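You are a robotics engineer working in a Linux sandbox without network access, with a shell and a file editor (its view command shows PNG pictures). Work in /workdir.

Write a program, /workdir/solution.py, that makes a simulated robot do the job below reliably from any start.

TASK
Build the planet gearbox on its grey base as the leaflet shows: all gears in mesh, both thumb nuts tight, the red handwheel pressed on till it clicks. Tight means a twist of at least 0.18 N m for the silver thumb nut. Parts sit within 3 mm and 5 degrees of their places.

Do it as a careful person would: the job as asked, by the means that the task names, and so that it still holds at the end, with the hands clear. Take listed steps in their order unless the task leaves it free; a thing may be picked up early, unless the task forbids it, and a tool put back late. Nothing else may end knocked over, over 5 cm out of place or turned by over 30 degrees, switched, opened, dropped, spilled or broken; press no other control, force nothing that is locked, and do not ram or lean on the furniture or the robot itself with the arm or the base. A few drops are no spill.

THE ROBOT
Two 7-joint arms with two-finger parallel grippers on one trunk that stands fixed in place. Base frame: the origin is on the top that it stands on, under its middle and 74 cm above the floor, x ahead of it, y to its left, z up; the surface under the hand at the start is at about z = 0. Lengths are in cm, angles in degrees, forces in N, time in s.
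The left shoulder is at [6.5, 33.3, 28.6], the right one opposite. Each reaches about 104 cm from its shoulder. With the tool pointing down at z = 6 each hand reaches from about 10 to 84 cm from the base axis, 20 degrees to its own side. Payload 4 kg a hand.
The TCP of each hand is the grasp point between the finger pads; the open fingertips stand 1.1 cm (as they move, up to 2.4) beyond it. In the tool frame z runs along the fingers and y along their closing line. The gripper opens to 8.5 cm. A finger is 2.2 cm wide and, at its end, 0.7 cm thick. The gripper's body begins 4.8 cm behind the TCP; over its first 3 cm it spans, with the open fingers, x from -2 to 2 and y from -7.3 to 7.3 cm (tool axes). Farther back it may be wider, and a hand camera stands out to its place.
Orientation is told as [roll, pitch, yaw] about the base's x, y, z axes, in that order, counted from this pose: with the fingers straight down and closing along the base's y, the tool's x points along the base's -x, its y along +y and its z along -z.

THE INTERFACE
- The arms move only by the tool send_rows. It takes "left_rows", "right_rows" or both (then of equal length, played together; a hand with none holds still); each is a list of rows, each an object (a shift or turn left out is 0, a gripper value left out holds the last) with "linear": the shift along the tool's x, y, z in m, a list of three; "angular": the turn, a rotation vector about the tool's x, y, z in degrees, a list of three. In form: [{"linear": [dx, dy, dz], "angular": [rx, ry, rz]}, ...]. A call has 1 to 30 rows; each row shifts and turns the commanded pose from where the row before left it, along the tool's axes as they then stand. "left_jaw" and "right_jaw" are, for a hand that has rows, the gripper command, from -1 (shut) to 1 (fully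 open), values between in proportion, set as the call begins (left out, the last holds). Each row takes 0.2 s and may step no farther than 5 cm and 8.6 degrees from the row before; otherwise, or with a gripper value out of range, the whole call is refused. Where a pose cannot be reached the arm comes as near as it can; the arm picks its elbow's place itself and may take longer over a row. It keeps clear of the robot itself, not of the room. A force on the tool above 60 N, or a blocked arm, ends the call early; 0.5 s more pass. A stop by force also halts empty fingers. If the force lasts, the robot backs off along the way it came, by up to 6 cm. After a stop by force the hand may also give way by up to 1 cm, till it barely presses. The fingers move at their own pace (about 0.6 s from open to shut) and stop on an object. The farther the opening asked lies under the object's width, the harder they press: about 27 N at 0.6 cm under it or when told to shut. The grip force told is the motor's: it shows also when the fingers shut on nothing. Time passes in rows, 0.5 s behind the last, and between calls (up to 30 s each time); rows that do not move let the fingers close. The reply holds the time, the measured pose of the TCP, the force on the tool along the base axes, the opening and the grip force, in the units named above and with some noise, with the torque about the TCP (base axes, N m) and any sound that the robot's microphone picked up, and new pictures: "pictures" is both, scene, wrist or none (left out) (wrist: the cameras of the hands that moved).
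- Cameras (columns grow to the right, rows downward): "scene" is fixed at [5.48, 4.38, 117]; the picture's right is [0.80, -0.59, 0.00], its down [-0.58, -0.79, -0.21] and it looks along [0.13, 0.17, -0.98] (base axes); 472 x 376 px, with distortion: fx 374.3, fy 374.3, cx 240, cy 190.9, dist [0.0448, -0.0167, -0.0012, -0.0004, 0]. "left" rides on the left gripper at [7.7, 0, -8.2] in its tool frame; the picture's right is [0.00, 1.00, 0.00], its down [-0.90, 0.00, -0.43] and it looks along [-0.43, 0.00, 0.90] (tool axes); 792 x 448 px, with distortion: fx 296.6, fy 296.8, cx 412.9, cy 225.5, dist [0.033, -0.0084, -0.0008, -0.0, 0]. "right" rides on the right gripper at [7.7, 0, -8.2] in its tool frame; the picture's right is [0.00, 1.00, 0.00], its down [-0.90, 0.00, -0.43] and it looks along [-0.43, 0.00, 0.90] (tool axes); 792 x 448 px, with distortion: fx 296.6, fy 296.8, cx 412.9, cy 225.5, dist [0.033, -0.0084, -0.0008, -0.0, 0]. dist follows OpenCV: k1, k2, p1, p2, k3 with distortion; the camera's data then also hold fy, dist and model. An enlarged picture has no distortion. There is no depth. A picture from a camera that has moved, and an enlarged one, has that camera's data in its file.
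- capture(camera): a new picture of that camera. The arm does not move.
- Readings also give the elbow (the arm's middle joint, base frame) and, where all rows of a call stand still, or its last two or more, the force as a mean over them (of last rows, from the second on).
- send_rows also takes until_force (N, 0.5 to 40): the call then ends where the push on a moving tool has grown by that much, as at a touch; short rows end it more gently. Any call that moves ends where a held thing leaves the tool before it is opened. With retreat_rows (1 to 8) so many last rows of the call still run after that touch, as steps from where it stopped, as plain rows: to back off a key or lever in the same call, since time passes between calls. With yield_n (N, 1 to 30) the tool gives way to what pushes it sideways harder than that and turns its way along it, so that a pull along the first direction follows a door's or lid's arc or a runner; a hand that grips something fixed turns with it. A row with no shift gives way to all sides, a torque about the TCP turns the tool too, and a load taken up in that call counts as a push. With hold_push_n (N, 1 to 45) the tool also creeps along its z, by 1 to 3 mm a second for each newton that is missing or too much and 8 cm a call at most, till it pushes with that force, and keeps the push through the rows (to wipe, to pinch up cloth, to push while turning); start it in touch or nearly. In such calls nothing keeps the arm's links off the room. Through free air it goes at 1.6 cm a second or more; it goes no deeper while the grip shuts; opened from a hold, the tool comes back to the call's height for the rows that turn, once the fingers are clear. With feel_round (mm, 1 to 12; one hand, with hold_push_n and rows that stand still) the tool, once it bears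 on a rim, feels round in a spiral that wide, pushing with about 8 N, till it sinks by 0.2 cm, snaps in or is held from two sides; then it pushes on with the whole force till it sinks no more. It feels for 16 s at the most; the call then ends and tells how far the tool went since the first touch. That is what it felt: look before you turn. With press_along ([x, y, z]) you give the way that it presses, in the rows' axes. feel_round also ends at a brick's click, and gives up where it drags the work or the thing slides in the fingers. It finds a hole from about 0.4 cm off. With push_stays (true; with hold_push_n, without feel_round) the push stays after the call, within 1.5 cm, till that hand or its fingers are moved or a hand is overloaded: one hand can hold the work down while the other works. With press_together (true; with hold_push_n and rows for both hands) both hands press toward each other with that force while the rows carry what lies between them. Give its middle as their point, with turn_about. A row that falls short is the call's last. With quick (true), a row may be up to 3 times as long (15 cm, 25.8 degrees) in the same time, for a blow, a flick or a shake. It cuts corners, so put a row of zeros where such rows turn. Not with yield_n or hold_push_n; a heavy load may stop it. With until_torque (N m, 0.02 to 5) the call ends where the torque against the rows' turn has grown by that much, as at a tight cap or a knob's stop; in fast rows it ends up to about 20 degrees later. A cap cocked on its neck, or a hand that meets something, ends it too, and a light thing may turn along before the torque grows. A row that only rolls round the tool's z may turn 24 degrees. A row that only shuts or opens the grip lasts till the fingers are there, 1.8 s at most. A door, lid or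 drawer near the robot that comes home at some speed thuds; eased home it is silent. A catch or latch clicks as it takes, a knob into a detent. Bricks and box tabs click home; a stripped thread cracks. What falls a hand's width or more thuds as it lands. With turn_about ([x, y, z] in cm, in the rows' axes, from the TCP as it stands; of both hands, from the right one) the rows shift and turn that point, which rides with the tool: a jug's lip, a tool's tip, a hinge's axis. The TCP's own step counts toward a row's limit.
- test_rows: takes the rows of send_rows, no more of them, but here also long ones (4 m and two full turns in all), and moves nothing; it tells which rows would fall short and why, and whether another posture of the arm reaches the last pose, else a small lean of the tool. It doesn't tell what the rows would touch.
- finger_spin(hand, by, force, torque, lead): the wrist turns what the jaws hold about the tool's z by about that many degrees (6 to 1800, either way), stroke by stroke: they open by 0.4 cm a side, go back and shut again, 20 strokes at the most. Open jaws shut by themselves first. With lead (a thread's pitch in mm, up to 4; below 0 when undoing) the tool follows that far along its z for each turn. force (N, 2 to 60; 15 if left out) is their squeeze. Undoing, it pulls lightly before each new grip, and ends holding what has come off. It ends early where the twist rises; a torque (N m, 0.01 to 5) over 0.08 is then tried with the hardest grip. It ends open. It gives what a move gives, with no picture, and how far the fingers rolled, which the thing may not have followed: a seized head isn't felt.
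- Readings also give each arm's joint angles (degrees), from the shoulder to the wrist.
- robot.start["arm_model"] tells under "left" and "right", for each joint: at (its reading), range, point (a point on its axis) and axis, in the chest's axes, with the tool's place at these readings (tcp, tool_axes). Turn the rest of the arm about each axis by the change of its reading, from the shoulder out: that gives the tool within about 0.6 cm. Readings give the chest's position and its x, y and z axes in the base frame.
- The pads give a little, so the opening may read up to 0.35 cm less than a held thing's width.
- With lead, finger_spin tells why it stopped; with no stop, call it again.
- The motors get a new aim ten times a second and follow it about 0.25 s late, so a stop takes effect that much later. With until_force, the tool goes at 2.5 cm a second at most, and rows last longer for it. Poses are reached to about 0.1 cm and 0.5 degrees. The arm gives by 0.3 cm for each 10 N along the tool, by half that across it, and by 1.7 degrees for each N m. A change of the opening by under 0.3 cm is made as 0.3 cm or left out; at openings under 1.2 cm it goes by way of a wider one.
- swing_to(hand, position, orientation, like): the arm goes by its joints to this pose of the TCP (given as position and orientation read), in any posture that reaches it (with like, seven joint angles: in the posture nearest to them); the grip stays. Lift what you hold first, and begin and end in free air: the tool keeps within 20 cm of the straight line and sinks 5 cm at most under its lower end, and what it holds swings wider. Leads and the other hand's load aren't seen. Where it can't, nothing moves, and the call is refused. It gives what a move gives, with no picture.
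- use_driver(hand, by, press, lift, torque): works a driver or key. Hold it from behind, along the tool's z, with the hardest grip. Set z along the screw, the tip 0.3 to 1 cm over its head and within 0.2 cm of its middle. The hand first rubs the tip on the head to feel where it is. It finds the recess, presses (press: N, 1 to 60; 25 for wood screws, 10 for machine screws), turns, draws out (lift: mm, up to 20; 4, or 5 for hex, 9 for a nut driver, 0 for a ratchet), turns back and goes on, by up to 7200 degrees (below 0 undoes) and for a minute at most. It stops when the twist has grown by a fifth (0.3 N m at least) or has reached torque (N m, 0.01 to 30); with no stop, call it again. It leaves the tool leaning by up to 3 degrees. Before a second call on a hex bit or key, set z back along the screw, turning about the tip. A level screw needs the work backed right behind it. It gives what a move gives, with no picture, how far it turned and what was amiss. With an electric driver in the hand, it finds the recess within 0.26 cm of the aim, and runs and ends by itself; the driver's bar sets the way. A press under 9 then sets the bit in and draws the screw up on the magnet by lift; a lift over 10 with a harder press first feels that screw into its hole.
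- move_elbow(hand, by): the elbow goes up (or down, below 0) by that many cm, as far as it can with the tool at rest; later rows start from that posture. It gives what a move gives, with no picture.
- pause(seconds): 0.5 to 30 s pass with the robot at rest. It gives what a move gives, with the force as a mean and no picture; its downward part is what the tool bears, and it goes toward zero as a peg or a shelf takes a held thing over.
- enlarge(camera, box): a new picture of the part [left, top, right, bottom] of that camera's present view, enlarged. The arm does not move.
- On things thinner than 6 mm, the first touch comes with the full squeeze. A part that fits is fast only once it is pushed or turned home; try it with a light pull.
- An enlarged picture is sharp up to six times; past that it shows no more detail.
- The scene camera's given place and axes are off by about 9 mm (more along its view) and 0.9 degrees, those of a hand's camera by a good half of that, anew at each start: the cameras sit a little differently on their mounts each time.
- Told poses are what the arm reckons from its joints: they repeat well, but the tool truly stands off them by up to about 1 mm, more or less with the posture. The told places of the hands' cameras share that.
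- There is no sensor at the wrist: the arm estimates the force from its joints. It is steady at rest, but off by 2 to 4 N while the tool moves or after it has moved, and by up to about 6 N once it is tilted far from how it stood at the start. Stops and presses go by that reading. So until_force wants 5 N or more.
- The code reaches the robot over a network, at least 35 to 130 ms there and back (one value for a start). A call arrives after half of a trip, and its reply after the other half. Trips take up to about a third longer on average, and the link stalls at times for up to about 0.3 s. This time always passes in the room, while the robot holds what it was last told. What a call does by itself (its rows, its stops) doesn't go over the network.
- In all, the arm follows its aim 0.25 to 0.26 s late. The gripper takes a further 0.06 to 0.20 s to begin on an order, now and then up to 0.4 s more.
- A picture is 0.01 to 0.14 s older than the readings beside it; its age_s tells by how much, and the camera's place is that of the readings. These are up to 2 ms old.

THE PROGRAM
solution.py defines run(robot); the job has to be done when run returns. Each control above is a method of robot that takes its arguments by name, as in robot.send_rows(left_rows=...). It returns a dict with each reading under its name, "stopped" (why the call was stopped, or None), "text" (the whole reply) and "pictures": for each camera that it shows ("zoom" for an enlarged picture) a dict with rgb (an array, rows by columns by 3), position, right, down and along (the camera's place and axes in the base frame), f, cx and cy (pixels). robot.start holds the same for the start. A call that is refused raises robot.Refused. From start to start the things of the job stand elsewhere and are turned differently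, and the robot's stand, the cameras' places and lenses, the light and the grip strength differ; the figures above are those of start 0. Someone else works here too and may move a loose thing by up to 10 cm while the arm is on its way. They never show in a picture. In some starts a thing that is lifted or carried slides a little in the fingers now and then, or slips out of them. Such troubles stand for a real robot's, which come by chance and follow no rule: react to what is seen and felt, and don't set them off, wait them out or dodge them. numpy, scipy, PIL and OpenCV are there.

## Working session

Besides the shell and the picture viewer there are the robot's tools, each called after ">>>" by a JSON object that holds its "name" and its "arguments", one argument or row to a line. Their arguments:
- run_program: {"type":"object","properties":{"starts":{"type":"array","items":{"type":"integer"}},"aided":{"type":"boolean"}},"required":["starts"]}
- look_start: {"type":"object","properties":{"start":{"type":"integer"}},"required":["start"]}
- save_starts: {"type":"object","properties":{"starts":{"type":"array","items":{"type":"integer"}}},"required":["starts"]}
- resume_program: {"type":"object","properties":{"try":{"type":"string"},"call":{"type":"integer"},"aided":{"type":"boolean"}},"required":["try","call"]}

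Start 0 reads:
t: 0.0
left_position: [41.4, 35.23, 27.47]
left_orientation: [0.0, -0.1, -0.1]
left_wrist_force: [0.0, 0.0, 0.0]
left_wrist_torque: [0.0, 0.0, 0.0]
left_finger_gap: 8.51
left_grip_force: 0.2
left_joint angles: [58.0, 21.1, 83.0, 105.1, -21.9, 73.4, -148.9]
left_elbow: [15.28, 20.19, 67.62]
right_position: [37.27, -5.2, 36.16]
right_orientation: [0.0, -0.1, 0.0]
right_wrist_force: [0.0, 0.0, 0.0]
right_wrist_torque: [0.0, 0.0, 0.0]
right_finger_gap: 8.51
right_grip_force: 0.0
right_joint angles: [38.1, 14.6, -4.6, 79.5, 1.2, 86.0, 137.3]
right_elbow: [14.6, -26.9, 69.31]
chest position: [0.01, 0.0, 28.57]
chest axes: [[1.0, -0.0002, 0.0], [0.0002, 1.0, 0.0], [0.0, 0.0, 1.0]]
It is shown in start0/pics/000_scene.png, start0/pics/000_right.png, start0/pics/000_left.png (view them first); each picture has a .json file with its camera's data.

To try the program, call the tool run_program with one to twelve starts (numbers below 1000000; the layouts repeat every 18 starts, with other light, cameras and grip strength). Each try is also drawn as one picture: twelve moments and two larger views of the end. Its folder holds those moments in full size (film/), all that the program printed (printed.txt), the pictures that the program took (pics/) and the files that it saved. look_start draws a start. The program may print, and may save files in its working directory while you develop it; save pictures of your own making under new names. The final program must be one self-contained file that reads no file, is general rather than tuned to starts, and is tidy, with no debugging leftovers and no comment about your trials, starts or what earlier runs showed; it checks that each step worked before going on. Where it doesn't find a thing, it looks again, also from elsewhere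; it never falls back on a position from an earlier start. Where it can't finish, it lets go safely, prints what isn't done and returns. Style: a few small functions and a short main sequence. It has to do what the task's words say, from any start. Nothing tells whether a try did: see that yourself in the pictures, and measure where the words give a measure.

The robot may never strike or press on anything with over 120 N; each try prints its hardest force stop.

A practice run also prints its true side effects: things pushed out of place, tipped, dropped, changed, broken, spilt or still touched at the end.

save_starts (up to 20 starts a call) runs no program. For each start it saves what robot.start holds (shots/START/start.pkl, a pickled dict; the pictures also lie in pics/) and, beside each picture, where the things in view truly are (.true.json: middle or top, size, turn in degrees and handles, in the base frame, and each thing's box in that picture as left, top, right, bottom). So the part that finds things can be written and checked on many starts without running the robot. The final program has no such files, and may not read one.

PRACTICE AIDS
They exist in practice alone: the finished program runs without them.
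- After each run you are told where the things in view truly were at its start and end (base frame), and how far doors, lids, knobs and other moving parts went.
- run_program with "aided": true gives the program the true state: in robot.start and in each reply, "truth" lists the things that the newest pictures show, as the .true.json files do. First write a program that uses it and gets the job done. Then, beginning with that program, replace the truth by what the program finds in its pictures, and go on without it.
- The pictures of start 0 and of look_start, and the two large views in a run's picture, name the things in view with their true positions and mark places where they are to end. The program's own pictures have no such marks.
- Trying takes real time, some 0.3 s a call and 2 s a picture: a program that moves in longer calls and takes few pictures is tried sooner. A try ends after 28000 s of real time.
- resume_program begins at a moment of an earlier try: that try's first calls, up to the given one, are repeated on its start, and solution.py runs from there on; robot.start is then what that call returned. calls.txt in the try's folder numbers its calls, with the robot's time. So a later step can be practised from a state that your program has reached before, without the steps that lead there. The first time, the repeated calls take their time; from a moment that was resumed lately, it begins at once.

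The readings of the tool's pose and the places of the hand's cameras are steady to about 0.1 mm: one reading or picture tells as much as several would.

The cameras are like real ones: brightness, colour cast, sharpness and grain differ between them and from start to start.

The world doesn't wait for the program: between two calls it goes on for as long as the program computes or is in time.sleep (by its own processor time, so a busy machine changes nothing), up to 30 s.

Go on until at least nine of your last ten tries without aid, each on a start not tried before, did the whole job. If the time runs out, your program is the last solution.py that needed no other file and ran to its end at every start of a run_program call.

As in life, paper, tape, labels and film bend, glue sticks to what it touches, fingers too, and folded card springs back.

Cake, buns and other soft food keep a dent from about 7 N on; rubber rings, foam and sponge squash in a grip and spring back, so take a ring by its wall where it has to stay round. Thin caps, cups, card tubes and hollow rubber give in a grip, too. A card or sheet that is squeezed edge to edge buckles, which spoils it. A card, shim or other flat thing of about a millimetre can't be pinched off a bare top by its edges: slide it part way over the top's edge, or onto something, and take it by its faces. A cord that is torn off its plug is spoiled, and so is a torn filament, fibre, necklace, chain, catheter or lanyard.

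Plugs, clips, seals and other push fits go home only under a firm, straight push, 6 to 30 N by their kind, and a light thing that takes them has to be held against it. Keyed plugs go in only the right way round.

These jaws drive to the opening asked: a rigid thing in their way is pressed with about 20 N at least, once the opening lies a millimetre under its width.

```bash
cd /workdir; ls -laR . | head -50; cat start0/pics/*.json; nproc; free -g; python3 -c "import sys,numpy,scipy,cv2,PIL;print(sys.version,numpy.__version__,scipy.__version__,cv2.__version__,PIL.__version__)"
```

```text
.:
total 16
drwxr-xr-x  4 agent agent 4096 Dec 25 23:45 .
drwxr-xr-x 22 root  root  4096 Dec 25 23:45 ..
drwxr-xr-x  2 agent agent 4096 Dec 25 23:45 pics
drwxr-xr-x  3 agent agent 4096 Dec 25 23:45 start0

./pics:
total 8
drwxr-xr-x 2 agent agent 4096 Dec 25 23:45 .
drwxr-xr-x 4 agent agent 4096 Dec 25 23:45 ..

./start0:
total 12
drwxr-xr-x 3 agent agent 4096 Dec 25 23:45 .
drwxr-xr-x 4 agent agent 4096 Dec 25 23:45 ..
drwxr-xr-x 2 agent agent 4096 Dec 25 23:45 pics

./start0/pics:
total 1124
drwxr-xr-x 2 agent agent   4096 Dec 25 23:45 .
drwxr-xr-x 3 agent agent   4096 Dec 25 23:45 ..
-rw-r--r-- 1 agent agent    262 Jan  1  1970 000_left.json
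-rw-r--r-- 1 agent agent 398088 Jan  1  1970 000_left.png
-rw-r--r-- 1 agent agent    264 Jan  1  1970 000_right.json
-rw-r--r-- 1 agent agent 445663 Jan  1  1970 000_right.png
-rw-r--r-- 1 agent agent    271 Jan  1  1970 000_scene.json
-rw-r--r-- 1 agent agent 282443 Jan  1  1970 000_scene.png
{"position": [33.67, 35.3, 35.61], "right": [0.0007, 1.0, 0.0003], "down": [0.9024, -0.0008, 0.431], "along": [0.431, -0.0, -0.9024], "f": 296.6, "cx": 412.9, "cy": 225.5, "fy": 296.8, "dist": [0.033, -0.0084, -0.0008, -0.0, 0], "model": "radial", "age_s": 0.11}{"position": [29.54, -5.05, 44.3], "right": [0.0, 1.0, -0.0006], "down": [0.9024, 0.0003, 0.4309], "along": [0.431, -0.0006, -0.9024], "f": 296.6, "cx": 412.9, "cy": 225.5, "fy": 296.8, "dist": [0.033, -0.0084, -0.0008, -0.0, 0], "model": "radial", "age_s": 0.131}{"position": [5.48, 4.38, 117.0], "right": [0.8045, -0.594, 0.0], "down": [-0.5805, -0.7862, -0.2118], "along": [0.1258, 0.1704, -0.9773], "f": 374.3, "cx": 240.0, "cy": 190.9, "fy": 374.3, "dist": [0.0448, -0.0167, -0.0012, -0.0004, 0], "model": "radial", "age_s": 0.12}2
               total        used        free      shared  buff/cache   available
Mem:               3           0           3           0           0           3
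Swap:              0           0           0
3.13.15 (main, Aug  5 2026, 12:25:43) [GCC 15.3.0] 2.3.5 1.16.1 4.12.0 12.3.0
```

View /workdir/start0/pics/000_scene.png

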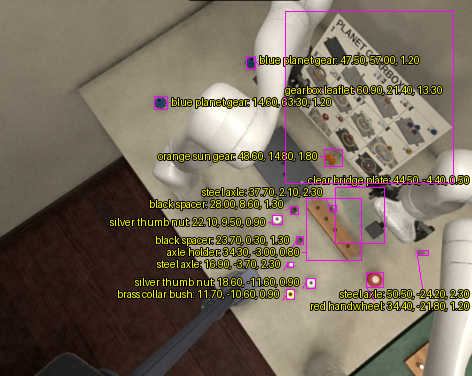

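View /workdir/start0/pics/000_right.png

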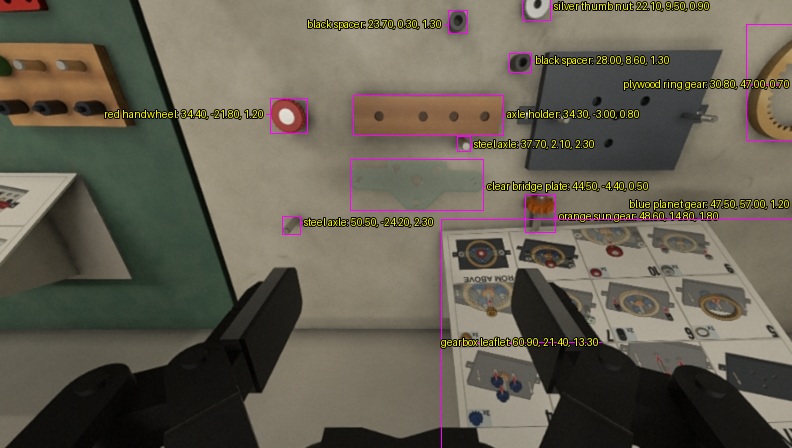

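View /workdir/start0/pics/000_left.png

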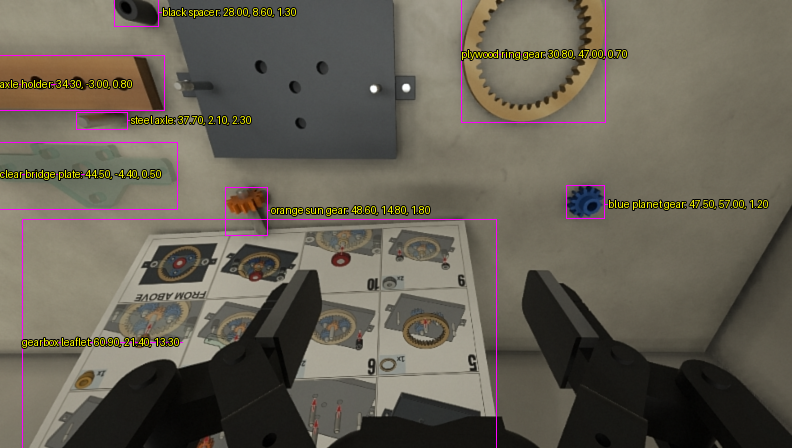

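>>> {"name": "save_starts", "arguments": {
  "starts": [0,1,2,3,4,5,6,7,8,9,10,11,12,13,14,15,16,17]
}}

```text
shots/0: start.pkl, pics/000_scene.true.json, pics/000_right.true.json, pics/000_left.true.json
shots/1: start.pkl, pics/000_scene.true.json, pics/000_right.true.json, pics/000_left.true.json
shots/2: start.pkl, pics/000_scene.true.json, pics/000_right.true.json, pics/000_left.true.json
shots/3: start.pkl, pics/000_scene.true.json, pics/000_right.true.json, pics/000_left.true.json
shots/4: start.pkl, pics/000_scene.true.json, pics/000_right.true.json, pics/000_left.true.json
shots/5: start.pkl, pics/000_scene.true.json, pics/000_right.true.json, pics/000_left.true.json
shots/6: start.pkl, pics/000_scene.true.json, pics/000_right.true.json, pics/000_left.true.json
shots/7: start.pkl, pics/000_scene.true.json, pics/000_right.true.json, pics/000_left.true.json
shots/8: start.pkl, pics/000_scene.true.json, pics/000_right.true.json, pics/000_left.true.json
shots/9: start.pkl, pics/000_scene.true.json, pics/000_right.true.json, pics/000_left.true.json
shots/10: start.pkl, pics/000_scene.true.json, pics/000_right.true.json, pics/000_left.true.json
shots/11: start.pkl, pics/000_scene.true.json, pics/000_right.true.json, pics/000_left.true.json
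shots/12: start.pkl, pics/000_scene.true.json, pics/000_right.true.json, pics/000_left.true.json
shots/13: start.pkl, pics/000_scene.true.json, pics/000_right.true.json, pics/000_left.true.json
shots/14: start.pkl, pics/000_scene.true.json, pics/000_right.true.json, pics/000_left.true.json
shots/15: start.pkl, pics/000_scene.true.json, pics/000_right.true.json, pics/000_left.true.json
shots/16: start.pkl, pics/000_scene.true.json, pics/000_right.true.json, pics/000_left.true.json
shots/17: start.pkl, pics/000_scene.true.json, pics/000_right.true.json, pics/000_left.true.json
```

```bash
cd /workdir; ls -R shots | head -30; cat shots/0/pics/*true.json; python3 -c "
import pickle
d=pickle.load(open('shots/0/start.pkl','rb'))
for k,v in d.items():
    if k!='pictures': print(k,':',v)
for k,v in d['pictures'].items():
    print(k,{a:(b if a!='rgb' else b.shape) for a,b in v.items()})
"
```

```text
shots:
0
1
10
11
12
13
14
15
16
17
2
3
4
5
6
7
8
9

shots/0:
pics
start.pkl

shots/0/pics:
000_left.json
000_left.png
000_left.true.json
000_right.json
000_right.png
{"time_s": 0.0, "things": [{"name": "steel axle", "centre": [50.5, -24.2, 2.3], "size": [1.2, 1.2, 4.6], "yaw": -122.0, "tilt": 0, "foot_top_z": [0.0, 4.6]}, {"name": "steel axle", "centre": [16.9, -3.7, 2.3], "size": [1.2, 1.2, 4.6], "yaw": 143.0, "tilt": 0, "foot_top_z": [0.0, 4.6]}, {"name": "blue planet gear", "centre": [14.6, 63.3, 1.2], "size": [4.1, 4.1, 2.4], "yaw": 115.0, "tilt": 0, "foot_top_z": [0.0, 2.4]}, {"name": "steel axle", "centre": [37.7, 2.1, 2.3], "size": [1.2, 1.2, 4.6], "yaw": -12.0, "tilt": 0, "foot_top_z": [0.0, 4.6], "box": [76, 112, 127, 129]}, {"name": "blue planet gear", "centre": [47.5, 57.0, 1.2], "size": [4.1, 4.1, 2.4], "yaw": -158.0, "tilt": 0, "foot_top_z": [0.0, 2.4], "box": [566,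 185, 604, 218]}, {"name": "orange sun gear", "centre": [48.6, 14.8, 1.8], "size": [4.1, 4.1, 6.5], "yaw": 64.0, "tilt": 100, "foot_top_z": [-1.2, 4.8], "box": [225, 187, 267, 235]}, {"name": "plywood ring gear", "centre": [30.8, 47.0, 0.7], "size": [13.8, 13.6, 1.4], "yaw": -118.0, "tilt": 0, "foot_top_z": [0.0, 1.4], "box": [461, -9, 605, 122]}, {"name": "clear bridge plate", "centre": [44.5, -4.4, 0.5], "size": [20.2, 7.8, 0.9], "yaw": -91.0, "tilt": 0, "foot_top_z": [0.0, 0.9], "box": [-5, 142, 177, 209]}, {"name": "black spacer", "centre": [23.7, 0.3, 1.3], "size": [2.0, 2.0, 2.5], "yaw": -69.0, "tilt": 0, "foot_top_z": [0.0, 2.5]}, {"name": "black spacer", "centre": [28.0, 8.6, 1.3], "size": [2.0, 2.0, 2.5], "yaw": -17.0, "tilt": 0, "foot_top_z": [0.0, 2.5], "box": [114, -7, 158, 26]}, {"name": "brass collar bush", "centre": [11.7, -10.6, 0.9], "size": [2.6, 2.6, 1.7], "yaw": 116.0, "tilt": 0, "foot_top_z": [0.0, 1.7]}, {"name": "silver thumb nut", "centre": [18.6, -11.6, 0.9], "size": [2.7, 2.7, 1.7], "yaw": -174.0, "tilt": 0, "foot_top_z": [0.0, 1.7]}, {"name": "silver thumb nut", "centre": [22.1, 9.5, 0.9], "size": [2.7, 2.7, 1.7], "yaw": 99.0, "tilt": 0, "foot_top_z": [0.0, 1.7]}, {"name": "red handwheel", "centre": [34.4, -21.8, 1.2], "size": [4.2, 4.2, 2.4], "yaw": -24.0, "tilt": 0, "foot_top_z": [0.0, 2.4]}, {"name": "gearbox leaflet", "centre": [60.9, 21.4, 13.3], "size": [42.0, 19.3, 26.5], "yaw": -87.0, "tilt": 0, "foot_top_z": [0.0, 26.5], "box": [22, 219, 496, 461]}, {"name": "axle holder", "centre": [34.3, -3.0, 0.8], "size": [20.0, 5.0, 1.6], "yaw": -90.0, "tilt": 0, "foot_top_z": [0.0, 1.6], "box": [-5, 55, 164, 110]}]}{"time_s": 0.0, "things": [{"name": "steel axle", "centre": [50.5, -24.2, 2.3], "size": [1.2, 1.2, 4.6], "yaw": -122.0, "tilt": 0, "foot_top_z":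 [0.0, 4.6], "box": [282, 216, 300, 234]}, {"name": "steel axle", "centre": [16.9, -3.7, 2.3], "size": [1.2, 1.2, 4.6], "yaw": 143.0, "tilt": 0, "foot_top_z": [0.0, 4.6]}, {"name": "blue planet gear", "centre": [14.6, 63.3, 1.2], "size": [4.1, 4.1, 2.4], "yaw": 115.0, "tilt": 0, "foot_top_z": [0.0, 2.4]}, {"name": "steel axle", "centre": [37.7, 2.1, 2.3], "size": [1.2, 1.2, 4.6], "yaw": -12.0, "tilt": 0, "foot_top_z": [0.0, 4.6], "box": [457, 136, 470, 151]}, {"name": "blue planet gear", "centre": [47.5, 57.0, 1.2], "size": [4.1, 4.1, 2.4], "yaw": -158.0, "tilt": 0, "foot_top_z": [0.0, 2.4], "box": [793, 190, 831, 218]}, {"name": "orange sun gear", "centre": [48.6, 14.8, 1.8], "size": [4.1, 4.1, 6.5], "yaw": 64.0, "tilt": 100, "foot_top_z": [-1.2, 4.8], "box": [525, 194, 555, 232]}, {"name": "plywood ring gear", "centre": [30.8, 47.0, 0.7], "size": [13.8, 13.6, 1.4], "yaw": -118.0, "tilt": 0, "foot_top_z": [0.0, 1.4], "box": [746, 24, 831, 140]}, {"name": "clear bridge plate", "centre": [44.5, -4.4, 0.5], "size": [20.2, 7.8, 0.9], "yaw": -91.0, "tilt": 0, "foot_top_z": [0.0, 0.9], "box": [350, 159, 483, 210]}, {"name": "black spacer", "centre": [23.7, 0.3, 1.3], "size": [2.0, 2.0, 2.5], "yaw": -69.0, "tilt": 0, "foot_top_z": [0.0, 2.5], "box": [448, 10, 467, 33]}, {"name": "black spacer", "centre": [28.0, 8.6, 1.3], "size": [2.0, 2.0, 2.5], "yaw": -17.0, "tilt": 0, "foot_top_z": [0.0, 2.5], "box": [509, 53, 531, 72]}, {"name": "brass collar bush", "centre": [11.7, -10.6, 0.9], "size": [2.6, 2.6, 1.7], "yaw": 116.0, "tilt": 0, "foot_top_z": [0.0, 1.7]}, {"name": "silver thumb nut", "centre": [18.6, -11.6, 0.9], "size": [2.7, 2.7, 1.7], "yaw": -174.0, "tilt": 0, "foot_top_z": [0.0, 1.7]}, {"name": "silver thumb nut", "centre": [22.1, 9.5, 0.9], "size": [2.7, 2.7, 1.7], "yaw":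 99.0, "tilt": 0, "foot_top_z": [0.0, 1.7], "box": [522, -8, 550, 20]}, {"name": "red handwheel", "centre": [34.4, -21.8, 1.2], "size": [4.2, 4.2, 2.4], "yaw": -24.0, "tilt": 0, "foot_top_z": [0.0, 2.4], "box": [270, 98, 307, 133]}, {"name": "gearbox leaflet", "centre": [60.9, 21.4, 13.3], "size": [42.0, 19.3, 26.5], "yaw": -87.0, "tilt": 0, "foot_top_z": [0.0, 26.5], "box": [441, 219, 831, 460]}, {"name": "axle holder", "centre": [34.3, -3.0, 0.8], "size": [20.0, 5.0, 1.6], "yaw": -90.0, "tilt": 0, "foot_top_z": [0.0, 1.6], "box": [353, 95, 503, 135]}]}{"time_s": 0.0, "things": [{"name": "steel axle", "centre": [50.5, -24.2, 2.3], "size": [1.2, 1.2, 4.6], "yaw": -122.0, "tilt": 0, "foot_top_z": [0.0, 4.6], "box": [417, 250, 428, 255]}, {"name": "steel axle", "centre": [16.9, -3.7, 2.3], "size": [1.2, 1.2, 4.6], "yaw": 143.0, "tilt": 0, "foot_top_z": [0.0, 4.6], "box": [287, 262, 293, 267]}, {"name": "blue planet gear", "centre": [14.6, 63.3, 1.2], "size": [4.1, 4.1, 2.4], "yaw": 115.0, "tilt": 0, "foot_top_z": [0.0, 2.4], "box": [154, 96, 167, 109]}, {"name": "steel axle", "centre": [37.7, 2.1, 2.3], "size": [1.2, 1.2, 4.6], "yaw": -12.0, "tilt": 0, "foot_top_z": [0.0, 4.6], "box": [329, 205, 336, 211]}, {"name": "blue planet gear", "centre": [47.5, 57.0, 1.2], "size": [4.1, 4.1, 2.4], "yaw": -158.0, "tilt": 0, "foot_top_z": [0.0, 2.4], "box": [246, 56, 255, 69]}, {"name": "orange sun gear", "centre": [48.6, 14.8, 1.8], "size": [4.1, 4.1, 6.5], "yaw": 64.0, "tilt": 100, "foot_top_z": [-1.2, 4.8], "box": [324, 149, 342, 166]}, {"name": "plywood ring gear", "centre": [30.8, 47.0, 0.7], "size": [13.8, 13.6, 1.4], "yaw": -118.0, "tilt": 0, "foot_top_z": [0.0, 1.4]}, {"name": "clear bridge plate", "centre": [44.5, -4.4, 0.5], "size": [20.2, 7.8, 0.9], "yaw": -91.0, "tilt": 0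, "foot_top_z": [0.0, 0.9], "box": [335, 187, 384, 243]}, {"name": "black spacer", "centre": [23.7, 0.3, 1.3], "size": [2.0, 2.0, 2.5], "yaw": -69.0, "tilt": 0, "foot_top_z": [0.0, 2.5], "box": [296, 236, 303, 244]}, {"name": "black spacer", "centre": [28.0, 8.6, 1.3], "size": [2.0, 2.0, 2.5], "yaw": -17.0, "tilt": 0, "foot_top_z": [0.0, 2.5], "box": [290, 206, 298, 214]}, {"name": "brass collar bush", "centre": [11.7, -10.6, 0.9], "size": [2.6, 2.6, 1.7], "yaw": 116.0, "tilt": 0, "foot_top_z": [0.0, 1.7], "box": [286, 289, 294, 299]}, {"name": "silver thumb nut", "centre": [18.6, -11.6, 0.9], "size": [2.7, 2.7, 1.7], "yaw": -174.0, "tilt": 0, "foot_top_z": [0.0, 1.7], "box": [306, 278, 315, 288]}, {"name": "silver thumb nut", "centre": [22.1, 9.5, 0.9], "size": [2.7, 2.7, 1.7], "yaw": 99.0, "tilt": 0, "foot_top_z": [0.0, 1.7], "box": [272, 215, 282, 224]}, {"name": "red handwheel", "centre": [34.4, -21.8, 1.2], "size": [4.2, 4.2, 2.4], "yaw": -24.0, "tilt": 0, "foot_top_z": [0.0, 2.4], "box": [366, 272, 383, 287]}, {"name": "gearbox leaflet", "centre": [60.9, 21.4, 13.3], "size": [42.0, 19.3, 26.5], "yaw": -87.0, "tilt": 0, "foot_top_z": [0.0, 26.5], "box": [285, 11, 453, 183]}, {"name": "axle holder", "centre": [34.3, -3.0, 0.8], "size": [20.0, 5.0, 1.6], "yaw": -90.0, "tilt": 0, "foot_top_z": [0.0, 1.6], "box": [306, 198, 361, 260]}]}stopped : None
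text : t: 0.0
left_position: [41.4, 35.23, 27.47]
left_orientation: [0.0, -0.1, -0.1]
left_wrist_force: [0.0, 0.0, 0.0]
left_wrist_torque: [0.0, 0.0, 0.0]
left_finger_gap: 8.51
left_grip_force: 0.2
left_joint angles: [58.0, 21.1, 83.0, 105.1, -21.9, 73.4, -148.9]
left_elbow: [15.28, 20.19, 67.62]
right_position: [37.27, -5.2, 36.16]
right_orientation: [0.0, -0.1, 0.0]
right_wrist_force: [0.0, 0.0, 0.0]
right_wrist_torque: [0.0, 0.0, 0.0]
right_finger_gap: 8.51
right_grip_force: 0.0
right_joint angles: [38.1, 14.6, -4.6, 79.5, 1.2, 86.0, 137.3]
right_elbow: [14.6, -26.9, 69.31]
chest position: [0.01, 0.0, 28.57]
chest axes: [[1.0, -0.0002, 0.0], [0.0002, 1.0, 0.0], [0.0, 0.0, 1.0]]
t : 0.0
left_position : [41.4, 35.23, 27.47]
left_orientation : [0.0, -0.1, -0.1]
left_wrist_force : [0.0, 0.0, 0.0]
left_wrist_torque : [0.0, 0.0, 0.0]
left_finger_gap : 8.51
left_grip_force : 0.2
left_joint angles : [58.0, 21.1, 83.0, 105.1, -21.9, 73.4, -148.9]
left_elbow : [15.28, 20.19, 67.62]
right_position : [37.27, -5.2, 36.16]
right_orientation : [0.0, -0.1, 0.0]
right_wrist_force : [0.0, 0.0, 0.0]
right_wrist_torque : [0.0, 0.0, 0.0]
right_finger_gap : 8.51
right_grip_force : 0.0
right_joint angles : [38.1, 14.6, -4.6, 79.5, 1.2, 86.0, 137.3]
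right_elbow : [14.6, -26.9, 69.31]
chest position : [0.01, 0.0, 28.57]
chest axes : [[1.0, -0.0002, 0.0], [0.0002, 1.0, 0.0], [0.0, 0.0, 1.0]]
arm_model : {'left': {'at': [57.96, 21.11, 82.99, 105.06, -21.91, 73.38, -148.88], 'range': [[-175.0, 175.0], [-126.0, 126.0], [-175.0, 175.0], [2.0, 145.0], [-175.0, 175.0], [-117.0, 117.0], [-175.0, 175.0]], 'point': [[6.0, 33.0, -12.83], [6.46, 33.29, 0.0], [11.02, 27.2, 19.63], [15.28, 20.24, 39.03], [32.64, 30.0, 32.86], [41.35, 35.23, 29.84], [41.38, 35.22, 13.1]], 'axis': [[0.0, 0.0, -1.0], [0.8477, 0.5306, 0.0], [0.1911, -0.3053, 0.9329], [-0.3878, 0.8496, 0.3575], [0.8211, 0.4946, -0.2849], [-0.5161, 0.8565, -0.0003], [0.0012, 0.0004, -1.0]], 'slides': [False, False, False, False, False, False, False], 'tcp': [41.4, 35.23, -1.11], 'tool_axes': [[-1.0, 0.0009, -0.0012], [0.0009, 1.0, 0.0004], [0.0012, 0.0004, -1.0]]}, 'right': {'at': [38.13, 14.58, -4.59, 79.47, 1.22, 85.95, 137.32], 'range': [[-175.0, 175.0], [-126.0, 126.0], [-175.0, 175.0], [2.0, 145.0], [-175.0, 175.0], [-117.0, 117.0], [-175.0, 175.0]], 'point': [[6.0, -33.0, -12.83], [6.33, -33.42, 0.0], [10.89, -30.65, 20.36], [14.63, -26.91, 40.74], [29.48, -12.36, 39.29], [37.24, -5.18, 38.55], [37.25, -5.17, 21.81]], 'axis': [[0.0, 0.0, 1.0], [-0.6175, 0.7866, 0.0], [-0.198, -0.1554, -0.9678], [-0.6765, 0.7362, 0.0202], [-0.7336, -0.676, 0.0699], [-0.6777, 0.7353, -0.001], [-0.0012, 0.0003, 1.0]], 'slides': [False, False, False, False, False, False, False], 'tcp': [37.27, -5.18, 7.6], 'tool_axes': [[-1.0, 0.0003, -0.0012], [0.0003, 1.0, -0.0003], [0.0012, -0.0003, -1.0]]}}
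scene {'position': array([  5.48,   4.38, 117.  ]), 'right': array([ 0.8045, -0.594 ,  0.    ]), 'down': array([-0.5805, -0.7862, -0.2118]), 'along': array([ 0.1258,  0.1704, -0.9773]), 'f': 374.3, 'cx': 240.0, 'cy': 190.9, 'fy': 374.3, 'dist': array([ 0.0448, -0.0167, -0.0012, -0.0004,  0.    ]), 'model': 'radial', 'age_s': 0.12, 'rgb': (376, 472, 3)}
right {'position': array([29.54, -5.05, 44.3 ]), 'right': array([ 0.e+00,  1.e+00, -6.e-04]), 'down': array([9.024e-01, 3.000e-04, 4.309e-01]), 'along': array([ 4.310e-01, -6.000e-04, -9.024e-01]), 'f': 296.6, 'cx': 412.9, 'cy': 225.5, 'fy': 296.8, 'dist': array([ 0.033 , -0.0084, -0.0008, -0.    ,  0.    ]), 'model': 'radial', 'age_s': 0.131, 'rgb': (448, 792, 3)}
left {'position': array([33.67, 35.3 , 35.61]), 'right': array([7.e-04, 1.e+00, 3.e-04]), 'down': array([ 9.024e-01, -8.000e-04,  4.310e-01]), 'along': array([ 0.431 , -0.    , -0.9024]), 'f': 296.6, 'cx': 412.9, 'cy': 225.5, 'fy': 296.8, 'dist': array([ 0.033 , -0.0084, -0.0008, -0.    ,  0.    ]), 'model': 'radial', 'age_s': 0.11, 'rgb': (448, 792, 3)}
```

```bash
cd /workdir; cat > sum.py <<'E'
import json,pickle,numpy as np
from PIL import Image
for s in range(18):
    d=pickle.load(open(f'shots/{s}/start.pkl','rb'))
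    print('==',s,d['left_position'],d['left_orientation'],d['right_position'],d['right_orientation'],d['pictures']['scene']['position'],d['pictures']['scene']['along'],d['pictures']['scene']['rgb'].shape,d['pictures']['left']['rgb'].shape,d['pictures']['left']['f'])
    t=json.load(open(f'shots/{s}/pics/000_scene.true.json'))
    print('; '.join(f"{x['name'].split()[-2][:3]}_{x['name'].split()[-1][:4]} {x['centre']} y{x['yaw']:.0f}"+(f" T{x['tilt']}" if x['tilt'] else '') for x in t['things']))
for k in range(3):
    W=Image.new('RGB',(472*3,376*2))
    for i in range(6):
        W.paste(Image.fromarray(pickle.load(open(f'shots/{k*6+i}/start.pkl','rb'))['pictures']['scene']['rgb']),((i%3)*472,(i//3)*376))
    W.save(f'/tmp/sc{k}.png')
E
python3 sum.py
```

```text
== 0 [41.4, 35.23, 27.47] [0.0, -0.1, -0.1] [37.27, -5.2, 36.16] [0.0, -0.1, 0.0] [  5.48   4.38 117.  ] [ 0.1258  0.1704 -0.9773] (376, 472, 3) (448, 792, 3) 296.6
ste_axle [50.5, -24.2, 2.3] y-122; ste_axle [16.9, -3.7, 2.3] y143; pla_gear [14.6, 63.3, 1.2] y115; ste_axle [37.7, 2.1, 2.3] y-12; pla_gear [47.5, 57.0, 1.2] y-158; sun_gear [48.6, 14.8, 1.8] y64 T100; rin_gear [30.8, 47.0, 0.7] y-118; bri_plat [44.5, -4.4, 0.5] y-91; bla_spac [23.7, 0.3, 1.3] y-69; bla_spac [28.0, 8.6, 1.3] y-17; col_bush [11.7, -10.6, 0.9] y116; thu_nut [18.6, -11.6, 0.9] y-174; thu_nut [22.1, 9.5, 0.9] y99; red_hand [34.4, -21.8, 1.2] y-24; gea_leaf [60.9, 21.4, 13.3] y-87; axl_hold [34.3, -3.0, 0.8] y-90
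== 1 [44.35, 12.15, 30.94] [0.0, 0.0, 0.0] [48.22, -25.12, 26.91] [0.0, 0.0, -0.1] [-13.78 -29.56  93.01] [ 0.4042  0.3557 -0.8426] (376, 472, 3) (448, 792, 3) 296.6
ste_axle [37.9, -28.8, 2.3] y49; pla_gear [24.1, 52.1, 1.2] y-130; ste_axle [42.3, -17.3, 2.3] y-113; pla_gear [21.0, 26.8, 1.2] y-150; ste_axle [45.8, 10.2, 2.3] y-43; pla_gear [32.6, 51.2, 1.2] y13; sun_gear [46.7, 1.7, 3.3] y-12; rin_gear [37.7, 36.9, 0.7] y161; bri_plat [55.3, -13.0, 0.5] y-148; bla_spac [22.3, -20.7, 1.3] y170; bla_spac [40.7, -5.6, 1.3] y-117; col_bush [19.5, 3.9, 0.9] y-29; thu_nut [16.7, -13.7, 0.9] y-127; thu_nut [14.5, -7.3, 0.9] y103; red_hand [47.9, -26.2, 1.2] y-21; gea_leaf [61.6, 20.8, 13.3] y-92
== 2 [39.19, 23.91, 36.51] [0.0, 0.1, 0.0] [36.62, -8.45, 34.39] [0.0, 0.0, 0.0] [  8.07 -86.43  37.84] [ 0.2647  0.9194 -0.2908] (376, 472, 3) (448, 792, 3) 296.6
ste_axle [47.0, 11.5, 2.3] y-116; pla_gear [44.5, 45.0, 1.2] y-18; ste_axle [58.6, -23.5, 2.3] y23; pla_gear [41.4, 37.2, 1.2] y59; ste_axle [30.9, -26.4, 2.3] y10; pla_gear [11.7, 47.7, 1.2] y105; sun_gear [27.4, -36.5, 3.3] y-88; rin_gear [27.0, 31.9, 0.7] y68; bri_plat [44.1, -13.0, 0.5] y-90; bla_spac [42.0, 0.3, 1.3] y-90; bla_spac [26.8, -1.0, 1.3] y-114; col_bush [55.5, -14.7, 0.9] y16; thu_nut [47.1, 2.9, 0.9] y-19; thu_nut [22.2, -15.0, 0.9] y75; red_hand [36.1, -37.0, 1.2] y-100; axl_hold [34.3, -13.0, 0.8] y-90
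== 3 [42.01, 18.75, 28.52] [0.0, 0.0, 0.0] [35.32, -13.03, 37.01] [0.0, 0.0, -0.1] [ -0.99  -6.06 119.28] [ 0.1959  0.1711 -0.9656] (376, 472, 3) (448, 792, 3) 296.6
ste_axle [44.0, -2.3, 2.3] y130; pla_gear [30.9, 35.5, 1.2] y-135; ste_axle [26.0, 12.4, 2.3] y17; pla_gear [44.9, 43.7, 1.2] y151; ste_axle [48.3, 0.0, 2.3] y-39; pla_gear [35.5, 59.0, 1.2] y128; sun_gear [51.1, -14.1, 3.3] y-108; rin_gear [15.1, 54.9, 0.7] y13; bri_plat [52.1, -25.0, 0.5] y104; bla_spac [19.0, -3.2, 1.3] y155; bla_spac [20.0, 25.5, 1.3] y95; col_bush [16.6, -9.3, 0.9] y132; thu_nut [24.3, -21.6, 0.9] y-5; thu_nut [22.3, -27.0, 0.9] y-180; red_hand [16.0, -20.4, 1.2] y-11; gea_leaf [61.9, 13.7, 13.3] y-91
== 4 [52.68, 37.57, 26.92] [0.1, 0.1, 0.0] [37.26, -5.1, 33.46] [0.0, 0.0, 0.0] [ -5.38  -6.32 106.48] [ 0.2672  0.2006 -0.9425] (376, 472, 3) (448, 792, 3) 296.6
ste_axle [18.2, 23.0, 2.3] y90; ste_axle [27.5, 4.4, 2.3] y-73; pla_gear [21.6, 45.3, 1.2] y75; ste_axle [58.5, 2.7, 2.3] y-158; sun_gear [27.8, -11.7, 3.3] y88; rin_gear [36.9, 46.1, 0.7] y110; bri_plat [43.1, -1.6, 0.5] y-89; bla_spac [27.1, -0.9, 1.3] y-177; bla_spac [21.1, 35.8, 1.3] y54; col_bush [51.5, -24.6, 0.9] y123; thu_nut [41.7, -29.1, 0.9] y-176; thu_nut [30.5, -21.7, 0.9] y-96; red_hand [19.0, -14.0, 1.2] y105; gea_leaf [61.1, 31.2, 13.3] y-89; axl_hold [34.3, -3.0, 0.8] y-90
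== 5 [46.05, -0.64, 37.18] [-0.1, -0.1, 0.1] [47.04, -48.93, 27.13] [0.0, -0.1, 0.0] [ -24.19 -102.63   52.62] [ 0.4208  0.8053 -0.4176] (376, 472, 3) (448, 792, 3) 296.6
ste_axle [21.1, -19.3, 2.3] y10; pla_gear [40.1, 5.5, 1.2] y42; ste_axle [25.0, -64.8, 2.3] y42; pla_gear [39.2, 26.0, 1.2] y-123; sun_gear [35.0, -25.9, 2.9] y-127 T35; rin_gear [27.1, 7.9, 0.7] y-99; bri_plat [39.1, -38.0, 0.5] y-90; bla_spac [46.5, -43.8, 1.3] y16; col_bush [17.1, -49.6, 0.9] y127; thu_nut [49.6, -34.3, 0.9] y-128; thu_nut [40.7, -19.8, 0.9] y36; red_hand [13.5, -57.1, 1.2] y-164; gea_leaf [55.9, -4.4, 13.3] y-95; axl_hold [29.3, -38.0, 0.8] y-90
== 6 [44.41, 11.96, 31.4] [0.0, 0.0, 0.0] [40.09, -22.51, 36.57] [0.0, -0.1, 0.0] [ -37.4  -145.89   59.94] [ 0.375   0.88   -0.2916] (376, 472, 3) (448, 792, 3) 296.6
ste_axle [52.7, -14.3, 2.3] y-97; pla_gear [18.6, 45.5, 1.2] y150; ste_axle [47.1, 23.7, 2.3] y-108; pla_gear [18.8, 37.6, 1.2] y-126; ste_axle [45.2, 7.0, 2.3] y-82; pla_gear [24.0, 26.7, 1.2] y63; sun_gear [18.9, -25.6, 3.3] y16; rin_gear [43.3, 50.6, 0.7] y-117; bri_plat [44.1, -13.0, 0.5] y-90; bla_spac [49.6, -28.8, 1.3] y30; bla_spac [17.1, -35.2, 1.3] y155; col_bush [37.4, -36.3, 0.9] y128; thu_nut [46.2, 0.9, 0.9] y41; red_hand [24.1, -14.9, 1.2] y-74; gea_leaf [60.9, 13.4, 13.3] y-90; axl_hold [34.3, -13.0, 0.8] y-90
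== 7 [53.98, 35.92, 30.17] [0.0, 0.0, -0.1] [44.43, -11.8, 30.05] [0.0, 0.0, 0.0] [ -39.52 -139.02   54.31] [ 0.434   0.8617 -0.2629] (376, 472, 3) (448, 792, 3) 296.6
ste_axle [65.4, -15.1, 2.3] y8; ste_axle [28.0, -4.3, 0.6] y-108 T90; pla_gear [47.0, 27.2, 1.2] y14; ste_axle [23.0, -17.6, 2.3] y-113; pla_gear [28.0, 54.7, 1.2] y178; sun_gear [26.1, -7.6, 3.3] y104; rin_gear [30.3, 36.4, 0.7] y35; bri_plat [44.1, -14.6, 0.5] y-86; bla_spac [46.4, 18.8, 1.3] y-138; bla_spac [18.4, 17.5, 1.3] y83; col_bush [46.5, -29.0, 0.9] y-68; thu_nut [48.8, 12.9, 0.9] y23; thu_nut [28.1, -28.9, 0.9] y-121; red_hand [13.1, -26.2, 1.2] y89; axl_hold [34.7, -14.4, 0.8] y-89; gea_leaf [62.6, 10.7, 13.3] y-88
== 8 [43.07, 15.91, 31.87] [0.0, 0.1, 0.0] [47.27, -26.77, 28.23] [0.0, 0.0, -0.1] [-17.02 -12.68 110.97] [ 0.2895  0.1502 -0.9453] (376, 472, 3) (448, 792, 3) 296.6
ste_axle [23.8, -36.5, 2.3] y135; ste_axle [29.9, -7.1, 1.7] y-64 T55; pla_gear [30.5, 50.5, 1.2] y168; ste_axle [21.2, -8.4, 2.3] y-12; pla_gear [43.1, 43.2, 1.2] y-57; sun_gear [6.8, -16.6, 3.3] y129; rin_gear [33.7, 28.8, 0.7] y42; bri_plat [37.9, -21.4, 0.5] y-86; bla_spac [40.5, 1.4, 1.3] y118; bla_spac [47.8, -15.4, 1.3] y126; col_bush [5.9, -23.1, 0.9] y-111; thu_nut [15.6, -17.1, 0.9] y159; thu_nut [9.9, -3.7, 0.9] y-67; red_hand [30.9, -42.0, 1.2] y34; gea_leaf [56.3, 12.3, 13.3] y-89; axl_hold [29.3, -18.0, 0.8] y-90
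== 9 [50.84, 44.95, 27.22] [0.1, -0.1, 0.0] [45.01, -9.53, 26.97] [0.0, 0.0, -0.1] [-42.72 -61.25  52.  ] [ 0.6349  0.6823 -0.3625] (376, 472, 3) (448, 792, 3) 296.6
pla_gear [5.5, 23.6, 1.2] y-134; ste_axle [41.6, -33.6, 2.3] y-32; pla_gear [41.5, 32.0, 1.2] y180; rin_gear [35.5, 58.8, 0.7] y-34; bri_plat [45.4, -16.0, 0.5] y73; bla_spac [39.6, 7.8, 1.3] y31; col_bush [40.8, 0.2, 0.9] y107; thu_nut [29.1, -28.7, 0.9] y-60; red_hand [16.2, -14.2, 1.2] y-161; gea_leaf [57.0, 22.5, 13.3] y-88; axl_hold [29.3, -8.0, 0.8] y-90
== 10 [44.49, 11.7, 27.25] [0.0, 0.0, 0.0] [41.67, -19.55, 33.65] [0.0, -0.1, 0.0] [ -52.64 -154.97   55.24] [ 0.4666  0.8491 -0.2479] (376, 472, 3) (448, 792, 3) 296.6
ste_axle [15.9, -26.0, 2.3] y171; pla_gear [32.0, 39.5, 1.2] y-28; ste_axle [38.9, 7.9, 2.3] y-29; pla_gear [29.0, 23.2, 1.2] y69; ste_axle [11.4, -0.6, 2.3] y78; pla_gear [37.4, 24.0, 1.2] y175; sun_gear [41.0, -26.4, 3.3] y-89; rin_gear [3.1, 16.8, 0.7] y127; bri_plat [40.9, -39.6, 0.5] y-169; bla_spac [41.1, 16.2, 1.3] y61; bla_spac [20.5, -27.3, 1.3] y-32; col_bush [45.0, -19.6, 0.9] y158; thu_nut [52.3, -13.0, 0.9] y-104; thu_nut [22.8, -41.1, 0.9] y50; red_hand [16.4, -35.1, 1.2] y116; gea_leaf [56.2, 12.5, 13.3] y-91
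== 11 [45.3, -7.73, 37.12] [0.0, 0.0, -0.1] [35.82, -47.88, 34.79] [0.1, 0.0, 0.0] [ -34.06 -139.93   44.14] [ 0.4946  0.8382 -0.2299] (376, 472, 3) (448, 792, 3) 296.6
pla_gear [20.1, 1.3, 1.2] y-114; ste_axle [48.5, -10.6, 2.3] y85; ste_axle [23.3, -27.4, 2.3] y128; pla_gear [43.8, -9.3, 1.2] y75; sun_gear [14.3, -60.8, 3.3] y171; rin_gear [34.1, 5.8, 0.7] y108; bri_plat [63.1, -49.2, 0.5] y86; bla_spac [44.9, -24.8, 1.3] y3; bla_spac [40.0, -63.5, 1.3] y-90; col_bush [52.8, -56.9, 0.9] y-55; thu_nut [23.4, -35.3, 0.9] y133; thu_nut [40.6, -39.8, 0.9] y4; red_hand [25.2, -57.0, 1.2] y24; gea_leaf [62.3, -14.1, 13.3] y-87; axl_hold [34.3, -43.0, 0.8] y-90
== 12 [45.47, 6.94, 37.16] [0.0, 0.0, 0.0] [49.95, -42.9, 29.61] [0.0, 0.0, 0.0] [-21.22 -86.48  45.93] [ 0.564   0.7158 -0.4118] (376, 472, 3) (448, 792, 3) 296.6
ste_axle [27.4, -20.9, 2.3] y-133; pla_gear [47.2, 35.9, 1.2] y114; pla_gear [57.7, 24.2, 1.2] y-136; ste_axle [22.6, -14.2, 2.3] y81; pla_gear [46.6, 12.7, 1.2] y12; sun_gear [39.2, -27.6, 2.9] y96 T35; rin_gear [21.0, 14.3, 0.7] y143; bri_plat [44.1, -33.0, 0.5] y-90; bla_spac [45.4, -5.8, 1.3] y-142; bla_spac [21.9, -49.4, 1.3] y-69; col_bush [26.4, -43.3, 0.9] y-10; thu_nut [55.8, -38.9, 0.9] y-59; thu_nut [27.0, -24.9, 0.9] y84; red_hand [28.7, -55.5, 1.2] y31; axl_hold [34.3, -33.0, 0.8] y-90; gea_leaf [62.4, -9.1, 13.3] y-92
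== 13 [46.97, 27.33, 37.05] [0.0, -0.2, -0.1] [44.78, -10.55, 28.14] [0.0, 0.0, 0.0] [ -5.62  32.39 113.04] [ 0.2885 -0.1698 -0.9423] (376, 472, 3) (448, 792, 3) 296.6
ste_axle [26.3, -4.6, 2.3] y-130; pla_gear [21.3, 56.2, 1.2] y2; ste_axle [19.8, 7.4, 2.3] y150; pla_gear [18.4, 27.8, 1.2] y137; ste_axle [24.0, -23.7, 2.3] y11; pla_gear [46.2, 23.0, 1.2] y158; sun_gear [57.4, -27.0, 3.3] y148; rin_gear [39.6, 36.4, 0.7] y-71; bri_plat [44.1, -13.0, 0.5] y-90; bla_spac [13.5, 4.9, 1.3] y115; bla_spac [46.8, 0.7, 1.3] y-156; col_bush [14.7, -18.3, 0.9] y142; thu_nut [21.6, 12.1, 0.9] y-78; thu_nut [29.5, -32.2, 0.9] y10; red_hand [13.7, -9.8, 1.2] y-36; axl_hold [34.3, -13.0, 0.8] y-90
== 14 [54.13, 5.15, 28.06] [-0.1, -0.1, 0.0] [44.8, -30.82, 31.46] [0.0, 0.0, 0.0] [-13.8  -24.7  111.67] [ 0.3388  0.1916 -0.9212] (376, 472, 3) (448, 792, 3) 296.6
ste_axle [9.9, -13.5, 2.3] y-74; pla_gear [52.0, 40.5, 1.2] y-74; ste_axle [26.3, -40.0, 2.3] y52; pla_gear [22.9, 46.8, 1.2] y108; ste_axle [26.1, -0.8, 2.3] y-14; pla_gear [30.8, 22.9, 1.2] y27; sun_gear [43.0, -32.8, 1.9] y0 T97; rin_gear [12.7, 15.1, 0.7] y-47; bri_plat [46.3, -25.7, 0.5] y-83; bla_spac [18.4, -7.2, 1.3] y1; bla_spac [17.6, -24.9, 1.3] y0; col_bush [41.7, -10.0, 0.9] y-125; thu_nut [24.8, -30.2, 0.9] y-81; thu_nut [18.9, 1.4, 0.9] y162; red_hand [37.2, -49.3, 1.2] y149; gea_leaf [58.3, 10.5, 13.3] y-95
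== 15 [38.46, 25.2, 35.0] [-0.1, -0.1, -0.1] [42.84, -16.76, 27.83] [0.0, -0.1, 0.0] [  0.32 -78.09  33.61] [ 0.3523  0.8975 -0.2651] (376, 472, 3) (448, 792, 3) 296.6
ste_axle [26.9, 23.6, 2.3] y9; pla_gear [26.5, 41.0, 1.2] y3; ste_axle [34.8, -26.6, 2.3] y96; pla_gear [39.6, 34.2, 1.2] y-31; ste_axle [15.9, -29.1, 2.3] y-70; pla_gear [47.2, 22.7, 1.2] y22; sun_gear [42.0, -2.3, 3.3] y97; rin_gear [41.1, 58.7, 0.7] y85; bri_plat [44.1, -16.5, 0.5] y-95; bla_spac [52.8, -10.6, 1.3] y39; bla_spac [25.8, -2.4, 1.3] y-111; col_bush [23.9, -8.4, 0.9] y92; thu_nut [25.9, -34.2, 0.9] y-45; thu_nut [53.0, -19.3, 0.9] y-56; red_hand [37.3, -33.5, 1.2] y-91; axl_hold [34.3, -13.0, 0.8] y-90
== 16 [44.82, 10.27, 29.34] [0.0, 0.0, 0.0] [48.76, -32.22, 30.65] [0.0, -0.1, 0.0] [ -3.19   7.21 116.92] [ 0.324  -0.1014 -0.9406] (376, 472, 3) (448, 792, 3) 296.6
ste_axle [5.7, -25.1, 2.3] y135; pla_gear [37.8, 21.7, 1.2] y-116; ste_axle [4.7, -16.2, 2.3] y131; pla_gear [44.3, 42.0, 1.2] y16; ste_axle [42.7, -28.2, 2.3] y-176; pla_gear [37.3, 29.7, 1.2] y67; sun_gear [37.9, -17.0, 3.3] y-35; rin_gear [23.6, 23.8, 0.7] y-56; bri_plat [46.8, -35.5, 0.5] y0; bla_spac [41.7, 7.7, 1.3] y11; bla_spac [15.0, -1.0, 1.3] y69; col_bush [18.0, -33.1, 0.9] y21; thu_nut [24.1, -52.5, 0.9] y125; thu_nut [15.9, -5.9, 0.9] y-173; red_hand [28.9, -44.0, 1.2] y-131; gea_leaf [57.0, 6.7, 13.3] y-93
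== 17 [45.93, 2.59, 36.8] [0.0, 0.0, 0.0] [40.99, -47.46, 36.72] [0.0, 0.0, 0.0] [-69.48 -91.98  62.91] [ 0.6653  0.66   -0.3489] (376, 472, 3) (448, 792, 3) 296.6
ste_axle [44.8, -33.5, 2.3] y-87; pla_gear [39.9, 39.2, 1.2] y58; ste_axle [34.7, -29.4, 2.3] y165; pla_gear [-0.1, 17.6, 1.2] y103; ste_axle [38.8, -10.7, 2.3] y75; pla_gear [29.8, 42.9, 1.2] y-87; sun_gear [38.2, -36.0, 3.3] y-75; rin_gear [32.4, 25.8, 0.7] y6; bri_plat [50.5, -24.8, 0.5] y177; bla_spac [9.6, -14.9, 1.3] y111; col_bush [14.3, -18.4, 0.9] y-27; thu_nut [43.4, -16.5, 0.9] y154; thu_nut [30.2, -43.0, 0.9] y12; red_hand [41.8, -43.8, 1.2] y94; gea_leaf [52.6, 10.2, 13.3] y-93; hee_post [28.7, -66.5, 2.6] y-90
```

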